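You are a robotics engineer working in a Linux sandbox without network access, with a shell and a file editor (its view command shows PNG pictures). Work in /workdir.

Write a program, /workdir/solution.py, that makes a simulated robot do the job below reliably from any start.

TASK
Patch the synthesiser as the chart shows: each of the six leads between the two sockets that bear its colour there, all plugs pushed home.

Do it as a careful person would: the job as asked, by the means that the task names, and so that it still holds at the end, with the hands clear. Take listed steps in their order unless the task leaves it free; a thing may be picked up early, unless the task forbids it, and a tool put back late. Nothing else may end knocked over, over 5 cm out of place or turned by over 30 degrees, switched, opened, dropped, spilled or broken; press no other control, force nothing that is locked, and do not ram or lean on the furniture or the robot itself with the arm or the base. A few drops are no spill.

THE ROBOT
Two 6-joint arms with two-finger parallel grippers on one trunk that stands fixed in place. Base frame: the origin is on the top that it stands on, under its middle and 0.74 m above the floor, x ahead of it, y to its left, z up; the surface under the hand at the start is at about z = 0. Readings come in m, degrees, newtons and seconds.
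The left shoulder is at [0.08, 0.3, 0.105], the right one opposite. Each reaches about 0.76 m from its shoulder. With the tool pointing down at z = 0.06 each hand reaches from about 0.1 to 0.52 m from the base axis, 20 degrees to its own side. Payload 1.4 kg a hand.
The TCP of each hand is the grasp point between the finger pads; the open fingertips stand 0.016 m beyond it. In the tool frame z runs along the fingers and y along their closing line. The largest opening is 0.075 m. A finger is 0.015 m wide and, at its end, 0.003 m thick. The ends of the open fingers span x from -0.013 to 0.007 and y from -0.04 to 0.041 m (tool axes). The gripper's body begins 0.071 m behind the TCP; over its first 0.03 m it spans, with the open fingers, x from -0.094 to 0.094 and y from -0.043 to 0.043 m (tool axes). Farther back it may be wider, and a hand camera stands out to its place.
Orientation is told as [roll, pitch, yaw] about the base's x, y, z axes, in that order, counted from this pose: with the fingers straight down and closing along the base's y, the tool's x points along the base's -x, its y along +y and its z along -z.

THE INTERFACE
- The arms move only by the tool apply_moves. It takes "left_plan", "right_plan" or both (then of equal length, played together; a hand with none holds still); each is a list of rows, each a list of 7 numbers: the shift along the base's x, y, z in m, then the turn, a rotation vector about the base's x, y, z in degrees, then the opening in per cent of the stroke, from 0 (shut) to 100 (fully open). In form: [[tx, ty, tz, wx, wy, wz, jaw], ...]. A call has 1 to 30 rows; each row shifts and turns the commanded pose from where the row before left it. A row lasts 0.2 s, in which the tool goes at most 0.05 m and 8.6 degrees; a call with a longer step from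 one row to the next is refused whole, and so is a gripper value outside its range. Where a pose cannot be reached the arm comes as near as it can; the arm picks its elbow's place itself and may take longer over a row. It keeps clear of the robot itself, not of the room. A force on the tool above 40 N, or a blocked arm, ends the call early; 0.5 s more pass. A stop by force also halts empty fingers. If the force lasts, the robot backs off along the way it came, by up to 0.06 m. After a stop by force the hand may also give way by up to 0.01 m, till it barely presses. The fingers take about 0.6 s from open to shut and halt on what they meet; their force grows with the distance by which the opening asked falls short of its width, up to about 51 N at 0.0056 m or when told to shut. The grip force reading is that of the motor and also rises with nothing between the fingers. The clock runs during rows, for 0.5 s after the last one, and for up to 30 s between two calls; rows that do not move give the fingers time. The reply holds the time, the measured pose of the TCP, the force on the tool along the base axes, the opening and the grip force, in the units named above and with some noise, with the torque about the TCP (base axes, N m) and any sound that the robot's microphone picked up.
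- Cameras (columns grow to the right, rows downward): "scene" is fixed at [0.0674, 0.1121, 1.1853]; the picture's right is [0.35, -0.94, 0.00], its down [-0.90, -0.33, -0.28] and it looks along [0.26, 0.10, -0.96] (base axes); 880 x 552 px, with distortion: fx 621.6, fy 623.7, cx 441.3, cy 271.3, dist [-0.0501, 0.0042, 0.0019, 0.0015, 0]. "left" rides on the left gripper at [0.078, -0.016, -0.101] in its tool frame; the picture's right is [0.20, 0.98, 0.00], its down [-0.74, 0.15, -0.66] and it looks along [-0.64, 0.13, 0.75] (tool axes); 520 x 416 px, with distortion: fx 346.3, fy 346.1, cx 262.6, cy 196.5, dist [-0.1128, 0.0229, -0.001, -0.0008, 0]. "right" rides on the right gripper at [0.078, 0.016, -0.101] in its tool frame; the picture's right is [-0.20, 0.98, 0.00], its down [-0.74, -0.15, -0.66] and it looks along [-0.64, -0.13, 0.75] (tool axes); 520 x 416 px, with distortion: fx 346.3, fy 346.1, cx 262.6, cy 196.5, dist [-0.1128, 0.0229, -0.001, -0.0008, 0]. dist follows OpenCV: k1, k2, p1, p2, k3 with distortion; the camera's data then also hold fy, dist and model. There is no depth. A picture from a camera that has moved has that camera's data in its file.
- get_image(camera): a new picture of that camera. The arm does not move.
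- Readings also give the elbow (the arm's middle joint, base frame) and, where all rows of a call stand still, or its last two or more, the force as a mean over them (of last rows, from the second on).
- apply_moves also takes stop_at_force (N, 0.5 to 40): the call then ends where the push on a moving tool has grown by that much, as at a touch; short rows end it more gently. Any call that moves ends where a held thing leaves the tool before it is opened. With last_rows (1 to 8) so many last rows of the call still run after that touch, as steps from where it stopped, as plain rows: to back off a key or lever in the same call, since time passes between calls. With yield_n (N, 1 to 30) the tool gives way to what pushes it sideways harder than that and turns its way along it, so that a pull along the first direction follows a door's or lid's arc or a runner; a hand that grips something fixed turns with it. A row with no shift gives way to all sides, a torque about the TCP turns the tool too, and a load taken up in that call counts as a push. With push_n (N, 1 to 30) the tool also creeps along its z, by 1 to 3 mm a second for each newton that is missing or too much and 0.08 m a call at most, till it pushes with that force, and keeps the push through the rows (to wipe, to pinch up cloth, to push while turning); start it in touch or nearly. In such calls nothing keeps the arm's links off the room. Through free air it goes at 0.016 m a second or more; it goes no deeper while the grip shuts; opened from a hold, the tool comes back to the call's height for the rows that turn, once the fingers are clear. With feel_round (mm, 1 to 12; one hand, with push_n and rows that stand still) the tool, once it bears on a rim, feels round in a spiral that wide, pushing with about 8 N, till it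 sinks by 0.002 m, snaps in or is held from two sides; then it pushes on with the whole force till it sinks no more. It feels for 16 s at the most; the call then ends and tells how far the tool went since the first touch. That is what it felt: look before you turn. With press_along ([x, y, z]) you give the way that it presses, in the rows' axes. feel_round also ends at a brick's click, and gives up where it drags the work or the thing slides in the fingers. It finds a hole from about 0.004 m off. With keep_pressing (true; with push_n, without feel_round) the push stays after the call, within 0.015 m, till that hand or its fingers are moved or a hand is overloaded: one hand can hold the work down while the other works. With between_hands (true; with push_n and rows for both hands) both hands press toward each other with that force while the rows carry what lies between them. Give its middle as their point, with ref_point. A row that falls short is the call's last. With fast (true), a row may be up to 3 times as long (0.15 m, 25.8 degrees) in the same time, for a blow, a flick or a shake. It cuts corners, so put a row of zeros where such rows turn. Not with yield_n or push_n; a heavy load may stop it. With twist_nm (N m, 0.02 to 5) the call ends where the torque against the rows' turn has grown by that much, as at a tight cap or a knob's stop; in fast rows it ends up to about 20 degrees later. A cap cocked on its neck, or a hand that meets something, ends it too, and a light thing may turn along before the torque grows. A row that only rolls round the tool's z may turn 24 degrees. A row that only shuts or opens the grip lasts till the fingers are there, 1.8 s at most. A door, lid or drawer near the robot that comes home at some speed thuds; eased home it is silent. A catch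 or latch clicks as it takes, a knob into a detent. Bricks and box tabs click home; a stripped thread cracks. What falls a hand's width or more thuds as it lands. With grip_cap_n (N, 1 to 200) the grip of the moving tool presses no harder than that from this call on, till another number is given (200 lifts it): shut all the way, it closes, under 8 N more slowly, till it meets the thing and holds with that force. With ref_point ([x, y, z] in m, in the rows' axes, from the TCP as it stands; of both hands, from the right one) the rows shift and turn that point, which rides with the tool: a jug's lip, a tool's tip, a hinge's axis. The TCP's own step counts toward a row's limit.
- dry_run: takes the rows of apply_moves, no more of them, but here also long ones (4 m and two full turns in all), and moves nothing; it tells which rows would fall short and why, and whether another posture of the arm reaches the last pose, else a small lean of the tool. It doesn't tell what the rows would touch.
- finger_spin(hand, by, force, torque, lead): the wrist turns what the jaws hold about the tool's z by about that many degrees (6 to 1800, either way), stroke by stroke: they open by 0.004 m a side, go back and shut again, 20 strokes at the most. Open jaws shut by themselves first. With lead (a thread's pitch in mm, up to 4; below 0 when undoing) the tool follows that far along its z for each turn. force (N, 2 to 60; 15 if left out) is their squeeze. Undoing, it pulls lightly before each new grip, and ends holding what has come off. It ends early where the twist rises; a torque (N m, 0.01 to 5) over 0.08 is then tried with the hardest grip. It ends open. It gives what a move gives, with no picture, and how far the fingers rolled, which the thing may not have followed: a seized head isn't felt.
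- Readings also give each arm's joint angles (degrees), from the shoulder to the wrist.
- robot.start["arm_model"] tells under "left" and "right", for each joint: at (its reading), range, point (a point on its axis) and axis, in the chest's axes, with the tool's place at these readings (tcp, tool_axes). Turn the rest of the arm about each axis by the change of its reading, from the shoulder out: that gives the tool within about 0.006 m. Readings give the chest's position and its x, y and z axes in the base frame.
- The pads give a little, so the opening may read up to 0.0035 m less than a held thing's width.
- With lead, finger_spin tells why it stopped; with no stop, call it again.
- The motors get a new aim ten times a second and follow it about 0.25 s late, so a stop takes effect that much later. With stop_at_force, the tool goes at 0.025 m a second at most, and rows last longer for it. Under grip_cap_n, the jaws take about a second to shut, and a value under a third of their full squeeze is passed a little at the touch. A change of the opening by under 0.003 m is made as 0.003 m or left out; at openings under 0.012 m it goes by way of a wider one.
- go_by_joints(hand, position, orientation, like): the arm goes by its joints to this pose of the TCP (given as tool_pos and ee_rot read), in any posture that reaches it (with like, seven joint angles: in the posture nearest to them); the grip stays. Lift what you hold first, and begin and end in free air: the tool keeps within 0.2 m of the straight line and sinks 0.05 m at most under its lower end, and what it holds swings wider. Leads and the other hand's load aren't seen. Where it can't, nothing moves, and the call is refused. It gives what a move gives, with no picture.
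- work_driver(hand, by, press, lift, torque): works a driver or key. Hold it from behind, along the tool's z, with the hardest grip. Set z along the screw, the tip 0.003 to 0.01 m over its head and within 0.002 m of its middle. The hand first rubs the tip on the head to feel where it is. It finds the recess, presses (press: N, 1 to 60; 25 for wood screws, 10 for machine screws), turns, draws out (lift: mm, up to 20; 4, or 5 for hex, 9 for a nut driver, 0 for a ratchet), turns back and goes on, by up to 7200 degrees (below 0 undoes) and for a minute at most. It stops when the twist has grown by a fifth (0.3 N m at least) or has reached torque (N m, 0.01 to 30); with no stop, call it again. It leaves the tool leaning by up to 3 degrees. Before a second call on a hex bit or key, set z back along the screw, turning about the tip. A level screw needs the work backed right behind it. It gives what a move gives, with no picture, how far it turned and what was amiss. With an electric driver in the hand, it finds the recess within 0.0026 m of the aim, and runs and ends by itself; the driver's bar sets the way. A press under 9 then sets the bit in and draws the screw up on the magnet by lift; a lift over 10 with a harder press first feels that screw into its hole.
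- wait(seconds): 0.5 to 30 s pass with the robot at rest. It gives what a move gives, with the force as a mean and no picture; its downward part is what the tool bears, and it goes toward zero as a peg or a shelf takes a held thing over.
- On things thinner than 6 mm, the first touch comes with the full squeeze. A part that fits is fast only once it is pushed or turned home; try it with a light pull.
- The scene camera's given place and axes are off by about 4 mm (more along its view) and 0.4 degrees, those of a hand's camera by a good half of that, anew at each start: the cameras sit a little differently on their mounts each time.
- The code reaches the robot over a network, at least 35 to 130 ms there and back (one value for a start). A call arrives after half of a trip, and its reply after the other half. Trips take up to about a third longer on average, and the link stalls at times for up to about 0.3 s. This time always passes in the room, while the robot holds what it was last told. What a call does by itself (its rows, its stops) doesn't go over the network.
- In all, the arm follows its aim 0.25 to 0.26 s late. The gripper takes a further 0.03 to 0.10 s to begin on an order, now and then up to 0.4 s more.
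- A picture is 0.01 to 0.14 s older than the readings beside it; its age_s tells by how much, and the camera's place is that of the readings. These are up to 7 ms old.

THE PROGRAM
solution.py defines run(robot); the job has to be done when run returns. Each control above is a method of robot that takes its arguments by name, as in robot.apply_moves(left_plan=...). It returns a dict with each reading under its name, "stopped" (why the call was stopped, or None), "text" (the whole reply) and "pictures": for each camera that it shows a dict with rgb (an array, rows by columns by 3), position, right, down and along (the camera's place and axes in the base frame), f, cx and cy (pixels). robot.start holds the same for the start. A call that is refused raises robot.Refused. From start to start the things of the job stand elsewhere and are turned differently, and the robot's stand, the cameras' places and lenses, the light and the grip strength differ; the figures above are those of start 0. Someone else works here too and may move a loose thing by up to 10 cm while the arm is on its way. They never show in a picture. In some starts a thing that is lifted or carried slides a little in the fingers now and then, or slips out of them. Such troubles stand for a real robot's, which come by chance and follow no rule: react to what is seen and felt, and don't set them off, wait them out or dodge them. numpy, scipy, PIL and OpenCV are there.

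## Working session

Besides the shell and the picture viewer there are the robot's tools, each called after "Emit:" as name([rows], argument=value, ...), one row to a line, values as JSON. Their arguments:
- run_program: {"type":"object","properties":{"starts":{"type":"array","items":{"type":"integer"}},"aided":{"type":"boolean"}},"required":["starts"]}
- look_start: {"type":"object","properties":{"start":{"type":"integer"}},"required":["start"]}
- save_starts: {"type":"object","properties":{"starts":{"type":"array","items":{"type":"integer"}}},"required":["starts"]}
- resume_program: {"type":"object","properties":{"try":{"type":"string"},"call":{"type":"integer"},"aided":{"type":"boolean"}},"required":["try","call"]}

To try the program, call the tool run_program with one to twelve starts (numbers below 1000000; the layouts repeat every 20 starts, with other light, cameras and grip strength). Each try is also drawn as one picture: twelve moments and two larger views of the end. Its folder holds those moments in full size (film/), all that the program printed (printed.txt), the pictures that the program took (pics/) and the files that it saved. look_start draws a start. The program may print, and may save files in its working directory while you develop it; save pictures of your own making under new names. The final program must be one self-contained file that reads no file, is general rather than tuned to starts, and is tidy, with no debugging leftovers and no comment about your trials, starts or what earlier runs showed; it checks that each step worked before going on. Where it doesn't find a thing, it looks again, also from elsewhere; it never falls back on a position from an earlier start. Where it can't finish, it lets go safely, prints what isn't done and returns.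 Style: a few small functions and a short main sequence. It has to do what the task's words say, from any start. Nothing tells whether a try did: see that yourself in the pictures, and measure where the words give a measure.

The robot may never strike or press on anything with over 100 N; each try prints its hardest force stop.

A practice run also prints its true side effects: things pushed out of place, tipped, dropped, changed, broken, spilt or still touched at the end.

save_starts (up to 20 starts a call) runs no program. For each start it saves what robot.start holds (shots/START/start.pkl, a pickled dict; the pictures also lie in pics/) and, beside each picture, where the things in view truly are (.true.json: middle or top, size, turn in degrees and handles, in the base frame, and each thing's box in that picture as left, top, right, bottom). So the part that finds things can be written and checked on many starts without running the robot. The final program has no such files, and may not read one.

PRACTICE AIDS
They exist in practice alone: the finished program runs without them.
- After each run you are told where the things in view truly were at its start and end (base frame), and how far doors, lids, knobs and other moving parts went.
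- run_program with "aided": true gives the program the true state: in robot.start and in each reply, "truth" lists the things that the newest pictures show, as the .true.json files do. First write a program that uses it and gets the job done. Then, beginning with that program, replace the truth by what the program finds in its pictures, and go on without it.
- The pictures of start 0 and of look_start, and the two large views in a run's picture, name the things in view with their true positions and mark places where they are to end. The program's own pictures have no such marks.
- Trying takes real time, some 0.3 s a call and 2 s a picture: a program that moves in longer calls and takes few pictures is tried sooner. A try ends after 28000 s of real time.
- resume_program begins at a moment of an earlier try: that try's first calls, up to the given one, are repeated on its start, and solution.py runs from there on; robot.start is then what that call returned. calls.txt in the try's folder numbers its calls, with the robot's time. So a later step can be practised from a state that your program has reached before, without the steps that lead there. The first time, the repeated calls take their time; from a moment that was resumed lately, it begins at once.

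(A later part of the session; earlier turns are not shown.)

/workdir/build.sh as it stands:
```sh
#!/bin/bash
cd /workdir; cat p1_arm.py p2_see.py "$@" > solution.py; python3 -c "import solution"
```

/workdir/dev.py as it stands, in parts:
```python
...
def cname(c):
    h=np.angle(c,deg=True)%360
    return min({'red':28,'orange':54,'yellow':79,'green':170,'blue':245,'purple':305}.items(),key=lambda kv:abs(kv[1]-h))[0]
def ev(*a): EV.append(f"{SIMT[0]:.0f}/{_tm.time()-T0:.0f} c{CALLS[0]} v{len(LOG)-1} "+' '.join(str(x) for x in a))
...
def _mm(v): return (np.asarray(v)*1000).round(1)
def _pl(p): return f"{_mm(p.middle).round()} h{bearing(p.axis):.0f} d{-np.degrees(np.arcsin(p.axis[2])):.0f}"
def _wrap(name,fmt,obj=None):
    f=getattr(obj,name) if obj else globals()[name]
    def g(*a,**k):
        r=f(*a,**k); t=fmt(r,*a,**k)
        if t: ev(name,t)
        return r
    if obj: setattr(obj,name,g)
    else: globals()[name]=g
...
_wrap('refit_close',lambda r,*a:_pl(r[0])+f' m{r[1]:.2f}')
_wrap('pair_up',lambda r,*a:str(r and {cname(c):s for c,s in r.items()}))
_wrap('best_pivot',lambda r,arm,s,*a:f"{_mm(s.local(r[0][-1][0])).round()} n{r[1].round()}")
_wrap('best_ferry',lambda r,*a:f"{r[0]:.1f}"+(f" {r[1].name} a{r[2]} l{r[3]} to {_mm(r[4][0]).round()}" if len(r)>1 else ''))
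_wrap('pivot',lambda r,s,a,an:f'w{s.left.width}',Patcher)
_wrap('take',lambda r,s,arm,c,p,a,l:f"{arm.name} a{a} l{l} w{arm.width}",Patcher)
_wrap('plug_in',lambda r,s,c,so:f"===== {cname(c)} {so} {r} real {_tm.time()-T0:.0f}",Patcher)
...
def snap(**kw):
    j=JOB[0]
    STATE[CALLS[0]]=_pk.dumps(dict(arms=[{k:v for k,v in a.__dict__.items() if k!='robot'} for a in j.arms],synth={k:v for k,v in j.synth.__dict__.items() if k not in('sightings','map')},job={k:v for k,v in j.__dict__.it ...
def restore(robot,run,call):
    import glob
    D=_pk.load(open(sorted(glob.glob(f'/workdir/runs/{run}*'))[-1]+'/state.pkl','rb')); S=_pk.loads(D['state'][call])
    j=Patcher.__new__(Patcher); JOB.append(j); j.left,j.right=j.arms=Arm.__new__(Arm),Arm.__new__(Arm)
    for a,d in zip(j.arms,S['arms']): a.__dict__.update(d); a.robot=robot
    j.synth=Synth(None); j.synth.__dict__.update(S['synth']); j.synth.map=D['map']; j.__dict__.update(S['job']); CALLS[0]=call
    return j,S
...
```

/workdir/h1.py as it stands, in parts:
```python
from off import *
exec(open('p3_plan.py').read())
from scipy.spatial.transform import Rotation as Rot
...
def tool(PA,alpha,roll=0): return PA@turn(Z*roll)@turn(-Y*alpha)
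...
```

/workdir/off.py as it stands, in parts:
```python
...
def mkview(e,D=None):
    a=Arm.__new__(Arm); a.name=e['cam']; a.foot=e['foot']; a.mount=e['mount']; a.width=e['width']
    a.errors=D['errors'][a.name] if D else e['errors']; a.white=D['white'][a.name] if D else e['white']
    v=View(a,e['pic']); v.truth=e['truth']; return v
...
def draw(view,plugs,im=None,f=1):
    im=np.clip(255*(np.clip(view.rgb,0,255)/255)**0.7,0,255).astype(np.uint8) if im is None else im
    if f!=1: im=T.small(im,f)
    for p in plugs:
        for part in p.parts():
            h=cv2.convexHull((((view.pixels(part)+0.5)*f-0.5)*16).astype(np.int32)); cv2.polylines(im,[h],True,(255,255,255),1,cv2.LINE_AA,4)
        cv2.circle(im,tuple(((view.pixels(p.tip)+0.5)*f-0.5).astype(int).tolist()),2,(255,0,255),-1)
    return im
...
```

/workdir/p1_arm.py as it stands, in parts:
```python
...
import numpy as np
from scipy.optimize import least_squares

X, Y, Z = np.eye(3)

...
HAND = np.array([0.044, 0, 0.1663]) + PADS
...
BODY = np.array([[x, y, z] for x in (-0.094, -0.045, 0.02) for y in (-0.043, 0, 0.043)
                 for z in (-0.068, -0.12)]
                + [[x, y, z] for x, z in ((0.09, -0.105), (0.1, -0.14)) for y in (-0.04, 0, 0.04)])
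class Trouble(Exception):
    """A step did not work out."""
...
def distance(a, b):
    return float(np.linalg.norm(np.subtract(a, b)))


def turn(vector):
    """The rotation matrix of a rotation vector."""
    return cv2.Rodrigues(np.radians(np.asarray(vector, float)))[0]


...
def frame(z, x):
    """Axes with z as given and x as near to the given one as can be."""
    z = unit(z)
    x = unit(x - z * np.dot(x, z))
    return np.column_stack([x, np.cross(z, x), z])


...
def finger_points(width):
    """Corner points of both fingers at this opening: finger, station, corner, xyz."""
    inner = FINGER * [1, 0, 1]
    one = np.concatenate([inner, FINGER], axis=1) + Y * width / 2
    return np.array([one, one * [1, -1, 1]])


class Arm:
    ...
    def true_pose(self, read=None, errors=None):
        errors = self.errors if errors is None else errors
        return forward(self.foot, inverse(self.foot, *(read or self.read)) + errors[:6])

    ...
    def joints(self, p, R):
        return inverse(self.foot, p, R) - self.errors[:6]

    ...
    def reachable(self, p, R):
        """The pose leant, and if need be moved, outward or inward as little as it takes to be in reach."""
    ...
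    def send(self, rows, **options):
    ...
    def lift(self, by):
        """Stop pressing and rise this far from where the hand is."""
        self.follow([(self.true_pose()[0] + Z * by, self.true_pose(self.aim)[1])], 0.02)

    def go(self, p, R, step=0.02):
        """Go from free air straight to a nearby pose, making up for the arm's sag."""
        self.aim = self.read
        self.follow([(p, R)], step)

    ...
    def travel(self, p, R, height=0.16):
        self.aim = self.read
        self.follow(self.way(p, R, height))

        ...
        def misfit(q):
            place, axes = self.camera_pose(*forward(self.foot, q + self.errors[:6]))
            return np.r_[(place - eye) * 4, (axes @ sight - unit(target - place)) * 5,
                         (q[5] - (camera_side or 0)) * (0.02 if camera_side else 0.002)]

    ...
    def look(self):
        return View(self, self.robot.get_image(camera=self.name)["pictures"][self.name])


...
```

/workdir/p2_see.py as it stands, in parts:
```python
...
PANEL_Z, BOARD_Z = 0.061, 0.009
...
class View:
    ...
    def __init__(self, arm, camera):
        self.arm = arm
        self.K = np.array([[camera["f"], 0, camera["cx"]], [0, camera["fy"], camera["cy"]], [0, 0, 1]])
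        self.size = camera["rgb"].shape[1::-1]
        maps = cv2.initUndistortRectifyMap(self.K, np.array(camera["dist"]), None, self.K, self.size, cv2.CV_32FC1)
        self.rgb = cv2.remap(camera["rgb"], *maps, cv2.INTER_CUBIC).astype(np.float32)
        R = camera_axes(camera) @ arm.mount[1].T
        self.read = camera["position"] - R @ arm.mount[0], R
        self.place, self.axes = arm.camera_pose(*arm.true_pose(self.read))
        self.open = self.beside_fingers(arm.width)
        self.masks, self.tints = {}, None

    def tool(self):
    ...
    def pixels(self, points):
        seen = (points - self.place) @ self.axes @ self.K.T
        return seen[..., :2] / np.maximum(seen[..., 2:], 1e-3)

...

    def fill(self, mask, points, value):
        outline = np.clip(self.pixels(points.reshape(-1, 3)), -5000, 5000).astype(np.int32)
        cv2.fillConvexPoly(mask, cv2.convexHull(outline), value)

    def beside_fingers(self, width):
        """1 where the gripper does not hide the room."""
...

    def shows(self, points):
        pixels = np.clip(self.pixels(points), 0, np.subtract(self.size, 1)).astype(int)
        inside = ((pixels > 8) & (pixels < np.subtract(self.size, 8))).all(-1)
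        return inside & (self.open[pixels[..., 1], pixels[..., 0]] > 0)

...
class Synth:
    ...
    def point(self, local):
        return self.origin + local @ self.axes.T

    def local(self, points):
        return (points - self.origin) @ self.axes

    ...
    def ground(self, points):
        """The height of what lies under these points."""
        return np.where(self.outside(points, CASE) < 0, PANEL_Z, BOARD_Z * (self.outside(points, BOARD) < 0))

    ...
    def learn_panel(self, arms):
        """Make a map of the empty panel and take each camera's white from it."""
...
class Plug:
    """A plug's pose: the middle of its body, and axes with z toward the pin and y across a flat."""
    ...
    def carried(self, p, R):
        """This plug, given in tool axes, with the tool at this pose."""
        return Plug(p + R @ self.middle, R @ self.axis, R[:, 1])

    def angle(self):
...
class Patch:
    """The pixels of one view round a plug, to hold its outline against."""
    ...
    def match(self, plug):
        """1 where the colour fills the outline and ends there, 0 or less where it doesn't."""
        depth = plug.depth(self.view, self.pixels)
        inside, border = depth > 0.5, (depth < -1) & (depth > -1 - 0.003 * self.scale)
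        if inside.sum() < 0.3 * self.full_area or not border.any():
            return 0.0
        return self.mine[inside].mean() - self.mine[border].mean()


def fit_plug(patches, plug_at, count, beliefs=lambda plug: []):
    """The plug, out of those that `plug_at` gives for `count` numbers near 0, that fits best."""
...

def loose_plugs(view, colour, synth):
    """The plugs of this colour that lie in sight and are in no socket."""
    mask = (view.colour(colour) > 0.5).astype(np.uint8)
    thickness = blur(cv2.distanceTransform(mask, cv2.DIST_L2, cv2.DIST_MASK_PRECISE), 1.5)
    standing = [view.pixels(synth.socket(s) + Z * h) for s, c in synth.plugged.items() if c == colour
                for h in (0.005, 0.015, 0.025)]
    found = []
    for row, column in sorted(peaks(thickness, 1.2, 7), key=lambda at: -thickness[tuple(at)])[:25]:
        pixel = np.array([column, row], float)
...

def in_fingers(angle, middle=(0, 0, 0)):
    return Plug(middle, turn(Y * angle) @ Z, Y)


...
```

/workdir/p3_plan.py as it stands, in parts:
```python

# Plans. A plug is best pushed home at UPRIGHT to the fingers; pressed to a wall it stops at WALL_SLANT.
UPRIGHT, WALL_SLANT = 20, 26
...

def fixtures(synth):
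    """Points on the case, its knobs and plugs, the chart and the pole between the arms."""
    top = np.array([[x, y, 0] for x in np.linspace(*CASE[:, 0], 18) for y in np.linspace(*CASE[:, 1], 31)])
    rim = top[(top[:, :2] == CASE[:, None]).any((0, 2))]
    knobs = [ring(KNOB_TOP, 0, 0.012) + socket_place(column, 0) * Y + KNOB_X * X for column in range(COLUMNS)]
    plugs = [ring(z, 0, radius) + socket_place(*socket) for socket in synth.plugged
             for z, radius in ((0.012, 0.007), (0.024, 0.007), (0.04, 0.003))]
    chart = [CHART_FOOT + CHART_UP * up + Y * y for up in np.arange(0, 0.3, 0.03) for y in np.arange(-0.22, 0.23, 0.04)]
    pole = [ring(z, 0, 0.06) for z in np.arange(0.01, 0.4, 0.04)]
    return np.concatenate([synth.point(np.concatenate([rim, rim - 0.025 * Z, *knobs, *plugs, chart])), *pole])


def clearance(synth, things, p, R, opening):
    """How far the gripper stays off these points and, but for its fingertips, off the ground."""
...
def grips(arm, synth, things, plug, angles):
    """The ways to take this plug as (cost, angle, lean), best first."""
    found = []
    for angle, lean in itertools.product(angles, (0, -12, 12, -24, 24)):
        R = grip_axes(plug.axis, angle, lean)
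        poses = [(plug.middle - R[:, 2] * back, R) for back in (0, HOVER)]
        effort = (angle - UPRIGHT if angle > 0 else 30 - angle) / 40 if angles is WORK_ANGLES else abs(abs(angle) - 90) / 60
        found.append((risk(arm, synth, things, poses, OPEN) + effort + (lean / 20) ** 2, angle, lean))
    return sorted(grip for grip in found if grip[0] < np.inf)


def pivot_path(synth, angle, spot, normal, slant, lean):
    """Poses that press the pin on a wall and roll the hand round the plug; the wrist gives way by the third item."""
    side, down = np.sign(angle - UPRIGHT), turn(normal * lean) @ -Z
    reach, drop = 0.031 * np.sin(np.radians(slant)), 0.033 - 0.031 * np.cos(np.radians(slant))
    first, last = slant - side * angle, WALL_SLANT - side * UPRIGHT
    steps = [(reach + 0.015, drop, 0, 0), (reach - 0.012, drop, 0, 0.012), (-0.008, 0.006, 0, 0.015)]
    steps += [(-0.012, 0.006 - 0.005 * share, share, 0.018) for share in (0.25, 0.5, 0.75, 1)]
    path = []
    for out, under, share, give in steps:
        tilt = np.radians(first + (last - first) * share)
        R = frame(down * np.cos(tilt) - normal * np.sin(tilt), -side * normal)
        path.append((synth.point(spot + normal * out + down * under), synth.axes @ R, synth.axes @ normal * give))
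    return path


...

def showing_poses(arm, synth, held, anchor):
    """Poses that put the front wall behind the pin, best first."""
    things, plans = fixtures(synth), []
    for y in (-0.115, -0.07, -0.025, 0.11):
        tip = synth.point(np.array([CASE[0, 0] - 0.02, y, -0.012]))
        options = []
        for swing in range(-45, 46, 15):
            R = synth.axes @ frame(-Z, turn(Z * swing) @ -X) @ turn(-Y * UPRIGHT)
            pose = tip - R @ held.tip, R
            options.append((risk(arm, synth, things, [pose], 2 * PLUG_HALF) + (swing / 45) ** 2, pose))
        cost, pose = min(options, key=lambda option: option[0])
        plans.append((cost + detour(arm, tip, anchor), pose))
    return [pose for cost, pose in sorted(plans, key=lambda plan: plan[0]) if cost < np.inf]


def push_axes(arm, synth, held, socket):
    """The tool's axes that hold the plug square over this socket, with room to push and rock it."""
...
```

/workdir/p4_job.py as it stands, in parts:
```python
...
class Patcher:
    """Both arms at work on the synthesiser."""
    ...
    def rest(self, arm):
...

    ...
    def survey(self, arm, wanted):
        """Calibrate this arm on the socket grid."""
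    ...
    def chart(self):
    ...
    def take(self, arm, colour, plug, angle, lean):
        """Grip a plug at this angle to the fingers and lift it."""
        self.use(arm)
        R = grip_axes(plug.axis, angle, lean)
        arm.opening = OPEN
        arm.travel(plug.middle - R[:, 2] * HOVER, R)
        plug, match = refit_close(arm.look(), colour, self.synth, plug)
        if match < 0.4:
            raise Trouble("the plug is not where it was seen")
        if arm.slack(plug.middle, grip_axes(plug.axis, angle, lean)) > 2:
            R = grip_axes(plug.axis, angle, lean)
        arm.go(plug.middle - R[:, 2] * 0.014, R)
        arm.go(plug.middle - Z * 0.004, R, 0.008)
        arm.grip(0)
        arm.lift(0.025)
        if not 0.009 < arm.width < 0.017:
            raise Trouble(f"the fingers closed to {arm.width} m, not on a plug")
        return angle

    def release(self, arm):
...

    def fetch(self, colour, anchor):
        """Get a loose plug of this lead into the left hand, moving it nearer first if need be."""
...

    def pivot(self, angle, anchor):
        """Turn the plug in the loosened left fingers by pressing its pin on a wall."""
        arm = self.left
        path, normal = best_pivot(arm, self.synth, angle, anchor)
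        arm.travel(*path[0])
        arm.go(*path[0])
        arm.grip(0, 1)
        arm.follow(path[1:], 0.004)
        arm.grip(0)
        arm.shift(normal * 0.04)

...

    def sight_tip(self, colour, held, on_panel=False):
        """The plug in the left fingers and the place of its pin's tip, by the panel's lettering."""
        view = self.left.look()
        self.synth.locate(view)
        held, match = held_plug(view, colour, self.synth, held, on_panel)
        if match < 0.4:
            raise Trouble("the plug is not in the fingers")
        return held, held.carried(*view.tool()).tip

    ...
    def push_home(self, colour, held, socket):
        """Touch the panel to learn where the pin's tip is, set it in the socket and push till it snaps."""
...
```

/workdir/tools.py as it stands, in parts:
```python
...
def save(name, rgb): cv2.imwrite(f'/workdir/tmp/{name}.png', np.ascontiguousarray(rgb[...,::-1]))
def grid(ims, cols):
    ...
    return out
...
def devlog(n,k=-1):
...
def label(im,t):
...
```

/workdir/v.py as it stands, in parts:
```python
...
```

```bash
cd /workdir && python3 - <<'E'
s=open('p1_arm.py').read()
s=s.replace("from scipy.optimize import least_squares\n","from scipy.optimize import least_squares\nfrom scipy.spatial.transform import Rotation\n")
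open('p1_arm.py','w').write(s)

s=open('p3_plan.py').read()
a=s.index('# Plans.'); b=s.index('def fixtures')
s=s[:a]+'''# Plans. Grips are told by the angle from the fingers to the plug and the pads' place along the plug.
UPRIGHT, PIN_ANGLE, PIN_PLACE, PICK_PLACE = 16, 122, 0.022, -0.002
OPEN, HOVER, TETHER = 0.026, 0.04, 0.22
TOUCH, PUSH, PULL, STIFFNESS = 14, 19, -10, 750          # newtons, and the arm's newtons per metre
ROCKING = np.interp(range(30), (1, 3, 8, 15, 24, 29), (0, 5, -7.5, 10, -12.5, 0))
WORK_ANGLES = (30, 45, 60, 70, 80, 90, 100, -30, -45, -55, -65, -75)
CARRY_ANGLES = (60, 75, 90, 105, 120, 135, -45, -60, -75, -90, -105, -120)
ATTITUDES = Rotation.random(20000, random_state=0).as_matrix()
MEETING_SPOTS = np.array(list(itertools.product((0.25, 0.3, 0.35), np.arange(-0.1, 0.36, 0.05), (0.15, 0.19))))


'''+s[b:]
s=s.replace("effort = (angle - UPRIGHT if angle > 0 else 30 - angle) / 40 if angles is WORK_ANGLES else abs(abs(angle) - 90) / 60","effort = abs(angle - 75) / 60 if angle > 0 else abs(angle + 60) / 60 + 0.2")
a=s.index('def pivot_path'); b=s.index('def showing_poses')
s=s[:a]+'''def gripping(middle, axes, angle, place=0.0, back=0.0):
    """The pose that grips a plug with these axes so, or stands back from it."""
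    R = axes @ turn(-Y * angle)
    return middle + axes[..., 2] * place - R[..., 2] * back, R


def approach(middle, axes, angle, place):
    """Two poses from which to see a plug that the other hand holds out, and the one that grips it."""
    return [gripping(middle, axes, angle + np.sign(90 - angle) * swing, place, back)
            for swing, back in ((32, 0.05), (0, 0.03), (0, 0))]


def best_meeting(arms, synth, angle, taker, other_end, tied):
    """The plug's middle and axes for each hand, with the left one on its body and the right one on its pin."""
    things, plans = fixtures(synth), []
    for spot in sorted(MEETING_SPOTS, key=lambda spot: distance(spot, other_end))[:24]:
        for roll in (90, -90):
            axes, cost = ATTITUDES, np.zeros(len(ATTITUDES))
            for arm, grip, spin in zip(arms, ((angle, 0), (PIN_ANGLE, PIN_PLACE)), (0, roll)):
                poses = approach(spot, axes @ turn(Z * spin), *grip)[:None if arm is taker else 0:-1]
                slack = np.min([arm.slack(*pose) for pose in poses], axis=0)
                p, R = poses[0]
                outline = p[:, None] + np.r_[BODY, [-HAND]] @ R.swapaxes(1, 2)
                height = (outline[..., 2] - synth.ground(outline)).min(1)
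                cost = (cost + np.maximum(0, 1 - slack / 16) * 2 + np.maximum(0, 1 - height / 0.1) * 2
                        + np.abs(arm.joints(p, R) - arm.joints(*arm.true_pose())).sum(1) / 600)
                axes, cost = (a[(slack > 4) & (height > 0.03)] for a in (axes, cost))
            span = np.linalg.norm(spot - 0.04 * axes[..., 2] - other_end, axis=1)
            cost += 4 * span + 100 * tied * np.maximum(0, span - TETHER)
            plans += [(cost[i], spot, axes[i], axes[i] @ turn(Z * roll)) for i in np.argsort(cost)[:2]]
    for cost, spot, *axes in sorted(plans, key=lambda plan: plan[0]):
        if cost < 8 and all(clearance(synth, things, *gripping(spot, a, b), OPEN) > 0.02 for a, b in zip(axes, (angle, PIN_ANGLE))):
            return spot, dict(zip(arms, axes))
    raise Trouble("the hands cannot meet within the lead's length")


def detour(arm, spot, anchor):
    """The cost of carrying a plug to this spot when the lead's other end is at `anchor`, or is loose."""
    tied = 0 if anchor is None else distance(spot[:2], anchor[:2])
    return np.inf if tied > TETHER else 3 * tied + 4 * distance(spot[:2], arm.true_pose()[0][:2])


'''+s[b:]
open('p3_plan.py','w').write(s)

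s=open('dev.py').read()
s=s.replace("""_wrap('best_pivot',lambda r,arm,s,*a:f"{_mm(s.local(r[0][-1][0])).round()} n{r[1].round()}")\n""","""_wrap('best_meeting',lambda r,arms,*a:f"{_mm(r[0]).round()} {_pl(Plug(r[0],r[1][arms[0]][:,2]))}")\n""")
s=s.replace("""_wrap('pivot',lambda r,s,a,an:f'w{s.left.width}',Patcher)\n""","")
open('dev.py','w').write(s)
E
cat > y1.py <<'E'
def tru(v,colour,near):
    t=[t for t in v.truth or [] if t['name']==cname(colour)+' plug']
    t=min(t,key=lambda t:distance(t['centre'],near)) if t else None
    return t and f"T{_mm(t['centre'])} tilt{t['tilt']} h{t['yaw']+90:.0f}"
def _run(robot):
    job = Patcher(robot); L,R_=job.arms; synth=job.synth
    job.survey(L, 7); synth.learn_panel(job.arms[:1]); leads = job.chart()
    job.survey(R_, 5); synth.learn_panel(job.arms)
    colour=next(c for c in leads if cname(c)=='green')
    job.last_seen[colour]=synth.point(np.array([-0.08,0.27,-PANEL_Z]))
    job.rest(R_); L.send([np.zeros(6)]); snap(leads=leads); ev('SNAP')
    angle=job.fetch(colour,None)
    for taker,giver,a in ((R_,L,angle),(L,R_,UPRIGHT)):
        spot,axes=best_meeting(job.arms,synth,a,taker,job.last_seen[colour],False)
        grip={L:(a,PICK_PLACE if taker is R_ else 0),R_:(PIN_ANGLE,PIN_PLACE)}
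        poses=approach(spot,axes[taker],*grip[taker])
        giver.travel(*gripping(spot,axes[giver],*grip[giver]),0.15)
        taker.opening=0.018 if taker is R_ else OPEN
        p,Rr=poses[0]; taker.travel(*taker.reachable(p-Rr[:,2]*0.04,Rr),0.15)
        giver.go(*gripping(spot,axes[giver],*grip[giver]))
        plug=Plug(spot,axes[giver][:,2],axes[giver][:,1]); ev('plan',_pl(plug))
        views=[]
        for pose in poses[:2]:
            taker.go(*pose); v=taker.look(); views.append(v); LOG[-1].update(plug=(plug.middle,plug.axes),colour=colour); ev(tru(v,colour,spot))
        v=giver.look(); LOG[-1].update(plug=(plug.middle,plug.axes),colour=colour)
        snap(colour=colour,angle=a); ev('SNAP')
        patches=[Patch(v,colour,synth.colours,plug.middle,0.045) for v in views]
        start=min((Plug(plug.middle+np.array(s)*0.005,plug.axis,plug.axes[:,1]) for s in itertools.product(range(-2,3),repeat=3)),key=lambda q:sum(np.square(pa.misfit(q,4)).sum() for pa in patches))
        plug=fit_plug(patches,lambda x:Plug(start.middle+x[:3]*0.002,start.axis+start.axes[:,:2]@x[3:]*0.05,start.axes[:,1]),5)
        ev('fit',_pl(plug),[round(pa.match(plug),2) for pa in patches])
        ax=frame(plug.axis,axes[taker][:,0])
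        taker.go(*gripping(plug.middle,ax,*grip[taker],0.012)); taker.go(*gripping(plug.middle,ax,*grip[taker]),0.008)
        taker.look(); giver.look()
        taker.grip(0); ev('width',taker.name,taker.width,_mm(taker.true_pose()[0]-gripping(plug.middle,ax,*grip[taker])[0]))
        taker.look(); giver.look()
        giver.grip(0.022); p,Rr=giver.true_pose(); giver.go(*giver.reachable(p-Rr[:,2]*0.04,Rr))
        v=taker.look(); giver.look(); ev(tru(v,colour,spot),taker.width)
        snap(colour=colour); ev('SNAP')
E
./build.sh p3_plan.py p4_job.py dev.py y1.py
```

```text
(no output)
```

Emit:
run_program(starts=[3], aided=true)

```text
start 3: the program ran to its end; ended at 152 s after 81 calls; force stops 0; side effects: none; picture: runs/031_start3/film.png
truly, at the start (base frame, m): red lead middle [0.469, -0.249, 0.003]; red plug middle [0.36, -0.244, 0.006], turned 97.0 degrees; red plug middle [0.364, -0.279, 0.006], turned 97.0 degrees; yellow lead middle [0.31, 0.45, 0.012]; yellow plug middle [0.203, 0.467, 0.015], turned 90.0 degrees; yellow plug middle [0.203, 0.433, 0.015], turned 90.0 degrees; blue lead middle [0.499, -0.32, 0.003]; blue plug middle [0.391, -0.316, 0.006], turned 97.0 degrees; blue plug middle [0.395, -0.351, 0.006], turned 97.0 degrees; green lead middle [0.31, 0.38, 0.012]; green plug middle [0.203, 0.397, 0.015], turned 90.0 degrees; purple lead middle [0.511, -0.45, 0.003]; purple plug middle [0.419, -0.392, 0.006], turned 67.0 degrees; purple plug middle [0.406, -0.425, 0.006], turned 67.0 degrees; orange lead middle [0.31, -0.08, 0.012]; orange plug middle [0.203, -0.063, 0.015], turned 90.0 degrees
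truly, at the end (base frame, m): red lead middle [0.469, -0.249, 0.003]; red plug middle [0.36, -0.244, 0.006], turned 97.0 degrees; red plug middle [0.364, -0.279, 0.006], turned 97.0 degrees; yellow lead middle [0.31, 0.45, 0.012]; blue lead middle [0.499, -0.32, 0.003]; blue plug middle [0.391, -0.316, 0.006], turned 97.0 degrees; blue plug middle [0.395, -0.351, 0.006], turned 97.0 degrees; green lead middle [0.32, 0.311, 0.037]; green plug middle [0.22, 0.276, 0.039], turned 44.0 degrees; purple lead middle [0.511, -0.45, 0.003]; purple plug middle [0.419, -0.392, 0.006], turned 67.0 degrees; purple plug middle [0.406, -0.425, 0.006], turned 67.0 degrees; orange lead middle [0.31, -0.08, 0.012]; orange plug middle [0.203, -0.063, 0.015], turned 90.0 degrees; orange plug middle [0.203, -0.097, 0.015], turned 90.0 degrees; patch tune knob middle [0.399, 0.209, 0.068], turned to 91.0 degrees (shut 0.0, open 270.0)
truly, parts that move: patch tune knob turns from 0 (shut) to 270 (open) degrees: 91 at the start, 91 to 91 on the way, 91 at the end
plugged 0 views 35 calls 81 real 134
```

```bash
cd /workdir && cat runs/031_start3/ev.txt | cut -c1-220 && python3 v.py 031 17-34 5 0.7
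```

```text
40/28 c19 v8 pair_up {'red': [(0, 0), (1, 0)], 'yellow': [(0, 1), (3, 0)], 'blue': [(1, 1), (4, 0)], 'green': [(2, 2), (4, 1)], 'purple': [(3, 1), (5, 1)], 'orange': [(4, 2), (5, 0)]}
75/52 c33 v13 SNAP
82/57 c35 v14 loose_plugs yellow [202. 467.  16.] h178 d12; [202. 432.  16.] h179 d12
82/57 c35 v14 loose_plugs green [201. 363.  16.] h-179 d6; [201. 398.  16.] h-180 d5
89/62 c37 v15 fit_loose_plug [201. 363.  16.] h180 d-1 m0.89
93/65 c39 v16 refit_close [199. 362.  16.] h180 d-1 m0.93
98/69 c43 v16 take left a80 l0 w0.0109
98/77 c43 v16 best_meeting [300. 250. 190.] [300. 250. 190.] h-150 d28
116/93 c46 v16 plan [300. 250. 190.] h-150 d28
118/95 c48 v17 T[300. 249. 187.] tilt62 h179
119/97 c50 v18 T[300. 249. 187.] tilt62 h179
119/97 c51 v19 SNAP
119/98 c51 v19 fit [298. 250. 192.] h-122 d20 [np.float32(0.66), 0.0]
124/102 c56 v21 width right 0.0 [-0.6 -0.1  0.1]
126/107 c62 v25 T[220. 276.  39.] tilt50 h134 0.0
126/107 c62 v25 SNAP
126/115 c62 v25 best_meeting [350. 250. 190.] [350. 250. 190.] h-76 d45
140/122 c65 v25 plan [350. 250. 190.] h-76 d45
142/123 c67 v26 T[236. 393.  15.] tilt90 h160
143/125 c69 v27 T[236. 393.  15.] tilt90 h160
143/125 c70 v28 SNAP
143/126 c70 v28 fit [438. 286. 183.] h-69 d46 [0.0, 0.0]
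148/130 c75 v30 width left 0.0 [ 2.2 -0.5  2.5]
151/134 c81 v34 T[236. 393.  15.] tilt90 h160 0.0
151/134 c81 v34 SNAP
```

View /workdir/tmp/s.png

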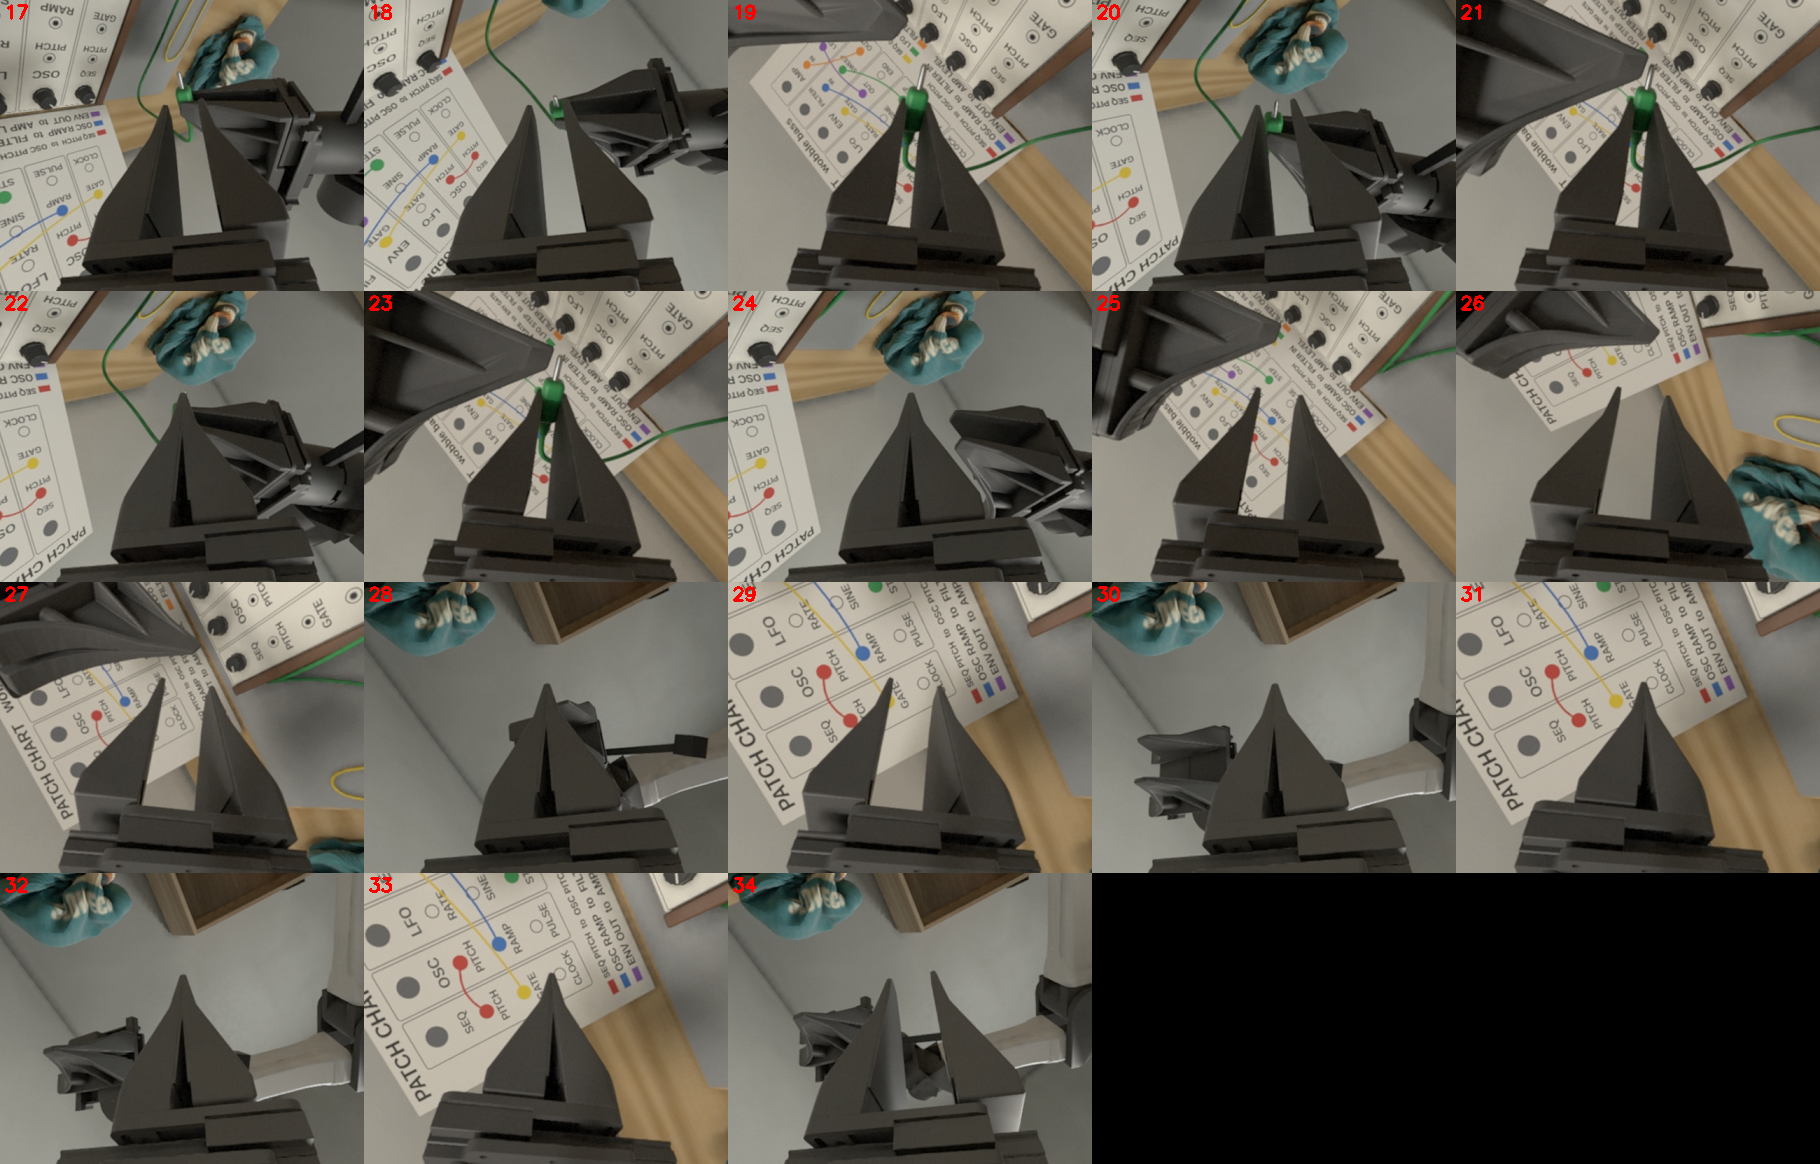

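```bash
cd /workdir && cat > v2.py <<'E'
import sys
from off import *
# v2.py run idx cols scale half : crops round the logged 'plug' with outlines
D=T.devlog(*[int(a) if i else a for i,a in enumerate(sys.argv[1].split(":"))]); idx=[]
for w in sys.argv[2].split(','):
    a=w.split('-'); idx+=range(int(a[0]),int(a[-1])+1)
ims=[]; f=float(sys.argv[4]); h=int(sys.argv[5])
for i in idx:
    e=D['log'][i]; v=mkview(e); ps=[]
    if 'plug' in e: m,ax=e['plug']; ps=[Plug(m,ax[:,2],ax[:,1])]
    if 'held' in e: v.place,v.axes=e['pose']; ps=[in_fingers(e['held'][1],e['held'][0]).carried(*v.tool())]
    im=draw(v,ps,f=f); c=np.clip(v.pixels(ps[0].middle if ps else v.tool()[0]),h,np.subtract(v.size,h))
    c=(c*f).astype(int); H=int(h*f)
    ims.append(T.label(im[c[1]-H:c[1]+H,c[0]-H:c[0]+H],i))
T.save('s',T.grid(ims,int(sys.argv[3])))
E
python3 v2.py 031 17-23 4 3 70
```

```text
(no output)
```

View /workdir/tmp/s.png

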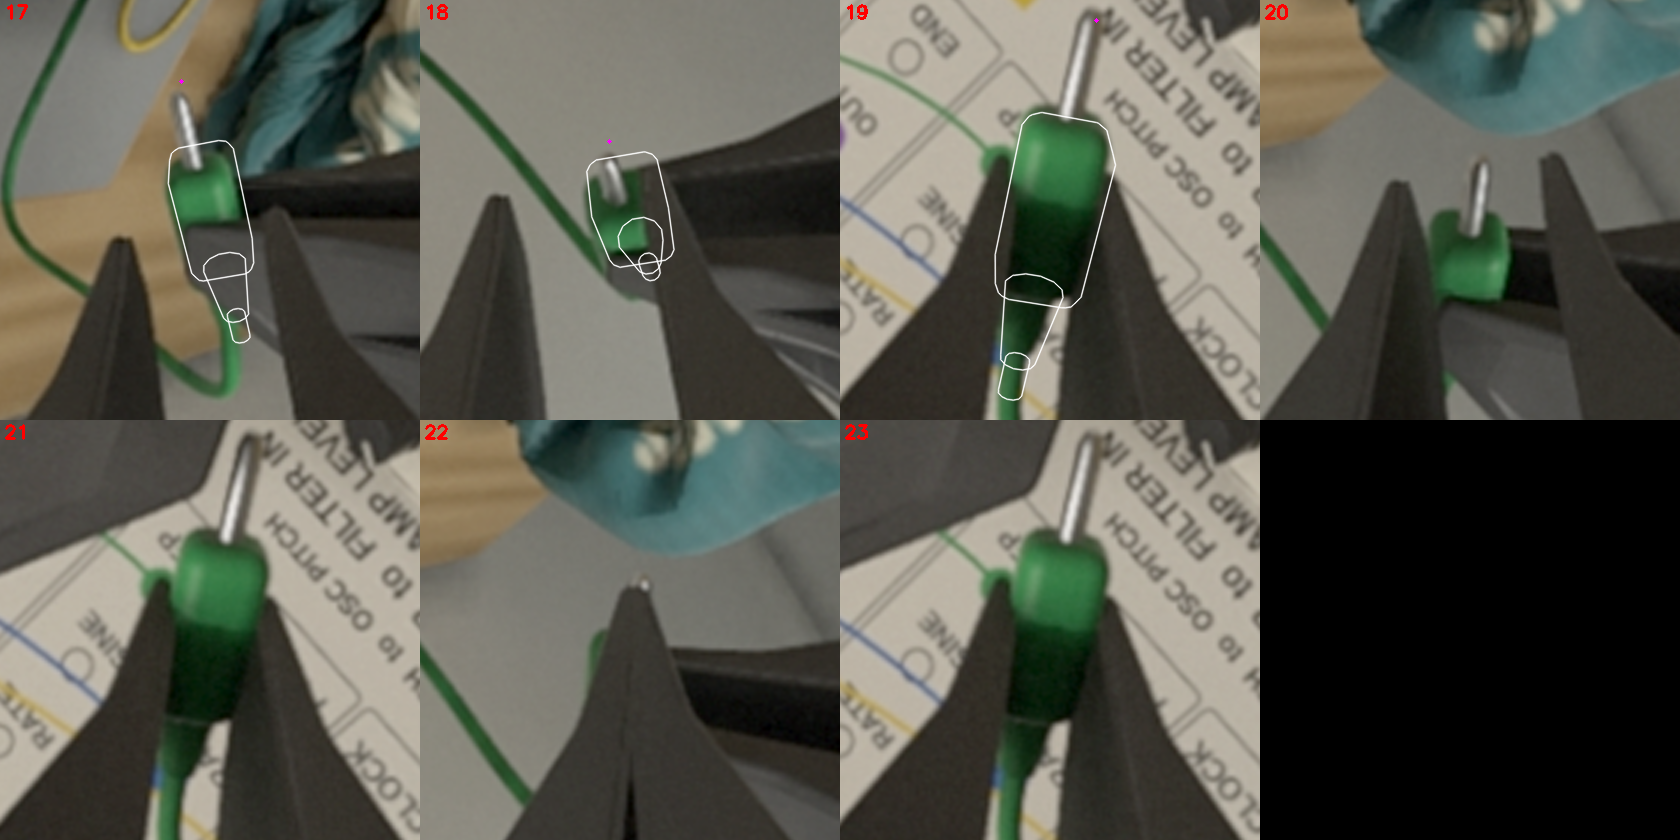

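```bash
cd /workdir && python3 - <<'E'
s=open('p2_see.py').read()
s=s.replace('''        self.open = self.beside_fingers(arm.width)
        self.masks, self.tints = {}, None
''','''        self.open = np.ones(self.size[::-1], np.float32)          # 1 where no gripper hides the room
        self.open[int(0.77 * self.size[1]):] = 0
        self.hide_fingers(*self.tool(), arm.width)
        self.masks, self.tints = {}, None
''')
a=s.index('    def fill(self'); b=s.index('    def shows(')
s=s[:a]+'''    def hide_fingers(self, p, R, width):
        for finger in finger_points(width):
            for station in range(len(finger) - 1):
                corners = self.pixels(p + finger[station:station + 2].reshape(-1, 3) @ R.T)
                outline = cv2.convexHull(np.clip(corners, -5000, 5000).astype(np.int32))
                cv2.fillConvexPoly(self.open, outline, 0)
                cv2.polylines(self.open, [outline], True, 0, 6)

'''+s[b:]
s=s.replace('''        return Plug(p + R @ self.middle, R @ self.axis, R[:, 1])
''','''        return Plug(p + R @ self.middle, R @ self.axis, R @ self.axes[:, 1])

    def shifted(self, by):
        return Plug(self.middle + by, self.axis, self.axes[:, 1])
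''')
s=s.replace('''def loose_plugs(''','''def refit_held(view, colour, synth, guess):
    """A held plug's place put right across the line of sight, and how well the picture bears it out."""
    patch = Patch(view, colour, synth.colours, guess.middle, 0.03)
    across = frame(guess.middle - view.place, view.axes[:, 0])[:, :2]
    steps = np.array(list(itertools.product(range(-4, 5), repeat=2))) * 0.002
    step = min(steps, key=lambda step: np.square(patch.misfit(guess.shifted(across @ step), 4)).sum() + 300 * step @ step)
    plug = fit_plug([patch], lambda x: guess.shifted(across @ (step + x * 0.002)), 2)
    return plug, patch.match(plug)


def loose_plugs(''')
s=s.replace("if inside.sum() < 0.3 * self.full_area or","if inside.sum() < 0.2 * self.full_area or")
s=s.replace('''def in_fingers(angle, middle=(0, 0, 0)):
    return Plug(middle, turn(Y * angle) @ Z, Y)
''','''def in_fingers(angle, middle=(0, 0, 0), place=0.0):
    """A plug in tool axes, at this angle to the fingers and with the pads at this place along it."""
    axis = turn(Y * angle) @ Z
    return Plug(middle - axis * place, axis, Y)
''')
open('p2_see.py','w').write(s)

s=open('p3_plan.py').read()
s=s.replace("for swing, back in ((32, 0.05), (0, 0.03), (0, 0))]","for swing, back in ((25, 0.04), (0, 0.015), (0, 0))]")
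s=s.replace('"""Two poses from which to see a plug that the other hand holds out, and the one that grips it."""','"""The poses from which a hand sees, nears and grips a plug that the other one holds out."""')
open('p3_plan.py','w').write(s)

s=open('p4_job.py').read()
a=s.index('    def pivot('); b=s.index('    def sight_tip(')
s=s[:a]+'''    def hand_over(self, colour, giver, angle, place, other_end, tied):
        """Pass the plug between the left hand, at this angle and place on its body, and the right one on its pin."""
        synth, taker = self.synth, self.right if giver is self.left else self.left
        grip = {self.left: (angle, place), self.right: (PIN_ANGLE, PIN_PLACE)}
        thinnest, thickest, opening = (0.009, 0.017, OPEN) if taker is self.left else (0.0012, 0.005, 0.018)
        spot, axes = best_meeting(self.arms, synth, angle, taker, other_end, tied)
        (p, R), _, _ = approach(spot, axes[taker], *grip[taker])
        giver.travel(*gripping(spot, axes[giver], *grip[giver]), 0.15)
        taker.opening = opening
        taker.travel(*taker.reachable(p - R[:, 2] * 0.03, R), 0.15)
        for further in (0, 0.002, -0.002):
            taker.go(p, R)
            plug = in_fingers(grip[giver][0], place=grip[giver][1]).carried(*giver.true_pose())
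            for arm in self.arms if taker is self.right else [taker]:
                view = arm.look()
                view.hide_fingers(*giver.true_pose(), giver.width)
                plug, match = refit_held(view, colour, synth, plug)
                if match < 0.4:
                    raise Trouble("the plug is not in the fingers")
            for pose in approach(plug.middle + plug.axis * further, frame(plug.axis, axes[taker][:, 0]), *grip[taker])[1:]:
                taker.go(*pose, 0.012)
            taker.grip(0)
            if thinnest < taker.width < thickest:
                return self.withdraw(giver)
            self.withdraw(taker, opening)
        raise Trouble(f"the {taker.name} hand did not get hold of the plug")

    def withdraw(self, arm, opening=0.02):
        arm.grip(opening)
        p, R = arm.true_pose()
        arm.go(*arm.reachable(p - R[:, 2] * 0.05, R))

    def stand_up(self, colour, angle, anchor):
        """Take the plug anew, nearly in line with the left fingers, while the right hand holds its pin."""
        other_end = self.last_seen[colour] if anchor is None else anchor + Z * 0.04
        self.hand_over(colour, self.left, angle, PICK_PLACE, other_end, anchor is not None)
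        self.hand_over(colour, self.right, UPRIGHT, 0, other_end, anchor is not None)
        self.rest(self.right)
        return in_fingers(UPRIGHT)

'''+s[b:]
s=s.replace('''        arm.go(plug.middle - R[:, 2] * 0.014, R)
        arm.go(plug.middle - Z * 0.004, R, 0.008)''','''        arm.go(plug.middle + plug.axis * PICK_PLACE - R[:, 2] * 0.014, R)
        arm.go(plug.middle + plug.axis * PICK_PLACE - Z * 0.004, R, 0.008)''')
open('p4_job.py','w').write(s)

s=open('dev.py').read()
s=s.replace("_wrap('pair_up'","""def _rh(r,view,colour,synth,guess):
    LOG[view.n].update(plug=(r[0].middle,r[0].axes),guess=(guess.middle,guess.axes),colour=colour,open=cv2.imencode('.png',(view.open*255).astype(np.uint8))[1])
    return f"{view.arm.name[0]} d{_mm((r[0].middle-guess.middle)@guess.axes)} m{r[1]:.2f}"
_wrap('refit_held',_rh)
_wrap('grip',lambda r,a,o,*k:o==0 and f'{a.name} w{a.width}',Arm)
_wrap('pair_up'""")
open('dev.py','w').write(s)
E
cat > y2.py <<'E'
def tru(v,colour,near):
    t=[t for t in v.truth or [] if t['name']==cname(colour)+' plug']
    t=min(t,key=lambda t:distance(t['centre'],near)) if t else None
    return t and f"T{_mm(t['centre'])} tilt{t['tilt']} h{t['yaw']+90:.0f}"
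def _run(robot):
    job,S=restore(robot,'031',33); L,R_=job.arms; synth=job.synth
    colour=next(c for c in S['leads'] if cname(c)=='green')
    angle=job.fetch(colour,None)
    held=job.stand_up(colour,angle,None)
    socket=(2,2); target, R = synth.socket(socket), push_axes(L, synth, held, socket)
    L.travel(target + Z * 0.015 - R @ held.tip, R); L.go(target + Z * 0.015 - R @ held.tip, R)
    snap(colour=colour); ev('SNAP')
    job.push_home(colour,held,socket)
    L.lift(-0.002); job.release(L); L.look()
E
./build.sh p3_plan.py p4_job.py dev.py y2.py
```

```text
(no output)
```

Emit:
resume_program(try="031_start3", call=33, aided=true)

```text
start 3: the program ran to its end; ended at 133 s after 21 calls; force stops 0; side effects: none; picture: runs/032_start3/film.png
truly, at the start (base frame, m): red lead middle [0.469, -0.249, 0.003]; red plug middle [0.36, -0.244, 0.006], turned 97.0 degrees; red plug middle [0.364, -0.279, 0.006], turned 97.0 degrees; yellow lead middle [0.31, 0.45, 0.012]; yellow plug middle [0.203, 0.467, 0.015], turned 90.0 degrees; yellow plug middle [0.203, 0.433, 0.015], turned 90.0 degrees; blue lead middle [0.499, -0.32, 0.003]; blue plug middle [0.391, -0.316, 0.006], turned 97.0 degrees; blue plug middle [0.395, -0.351, 0.006], turned 97.0 degrees; green lead middle [0.31, 0.38, 0.012]; green plug middle [0.203, 0.397, 0.015], turned 90.0 degrees; purple lead middle [0.511, -0.45, 0.003]; purple plug middle [0.419, -0.392, 0.006], turned 67.0 degrees; purple plug middle [0.406, -0.425, 0.006], turned 67.0 degrees; orange lead middle [0.31, -0.08, 0.012]; orange plug middle [0.203, -0.063, 0.015], turned 90.0 degrees
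truly, at the end (base frame, m): red lead middle [0.469, -0.249, 0.003]; red plug middle [0.36, -0.244, 0.006], turned 97.0 degrees; red plug middle [0.364, -0.279, 0.006], turned 97.0 degrees; yellow lead middle [0.31, 0.45, 0.012]; blue lead middle [0.499, -0.32, 0.003]; blue plug middle [0.391, -0.316, 0.006], turned 97.0 degrees; blue plug middle [0.395, -0.351, 0.006], turned 97.0 degrees; green lead middle [0.335, 0.365, 0.027]; green plug middle [0.209, 0.395, 0.015], turned 85.0 degrees; green plug middle [0.287, 0.256, 0.067], turned 141.0 degrees; purple lead middle [0.511, -0.45, 0.003]; purple plug middle [0.419, -0.392, 0.006], turned 67.0 degrees; purple plug middle [0.406, -0.425, 0.006], turned 67.0 degrees; orange lead middle [0.31, -0.08, 0.012]; orange plug middle [0.203, -0.063, 0.015], turned 90.0 degrees; orange plug middle [0.203, -0.097, 0.015], turned 90.0 degrees
^^^^^^^^^^^^^^^^^^^^^^^^^^^^^^^^^^^^^^^
  File "solution.py", line 167, in <genexpr>
    return "".join(self.send(rows[i:i + 30], **options) for i in range(0, len(rows), 30))
                   ~~~~~~~~~^^^^^^^^^^^^^^^^^^^^^^^^^^^
  File "solution.py", line 175, in send
    raise Trouble(f"the {self.name} arm stopped short: {reply['stopped']}")
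<run_path>.Trouble: the right arm stopped short: stopped in row 9 (right hand): the held thing left the tool; the commanded pose is now the measured one

plugged 0 views 5 calls 54 real 96
```

```bash
cd /workdir && cat runs/032_start3/ev.txt | cut -c1-220 && python3 v2.py 032 3-4 4 3 70
```

```text
82/39 c35 v0 loose_plugs yellow [201. 468.  14.] h-180 d-0; [201. 433.  14.] h-180 d-0
82/39 c35 v0 loose_plugs green [200. 363.  16.] h-179 d6; [201. 398.  16.] h-180 d5
89/44 c37 v1 fit_loose_plug [200. 363.  16.] h180 d-1 m0.89
93/47 c39 v2 refit_close [199. 363.  16.] h180 d-1 m0.93
97/49 c42 v2 grip left w0.0109
98/51 c43 v2 take left a80 l0 w0.0109
98/59 c43 v2 best_meeting [250. 200. 150.] [250. 200. 150.] h-151 d10
116/75 c47 v3 refit_held l d[-0.7  0.1  1.7] m0.88
116/76 c48 v4 refit_held r d[ 2.1 -1.7 -2.3] m0.89
120/79 c51 v4 grip right w0.0019
122/89 c53 v4 best_meeting [350. 250. 190.] [350. 250. 190.] h-80 d41
133/96 c54 v4   ! stopped in row 9 (right hand): the held thing left the tool; the commanded pose is now the measured one ['heard: thud', 'stopped in row 9 (right hand): the held thing left the tool; the commanded pose i
```

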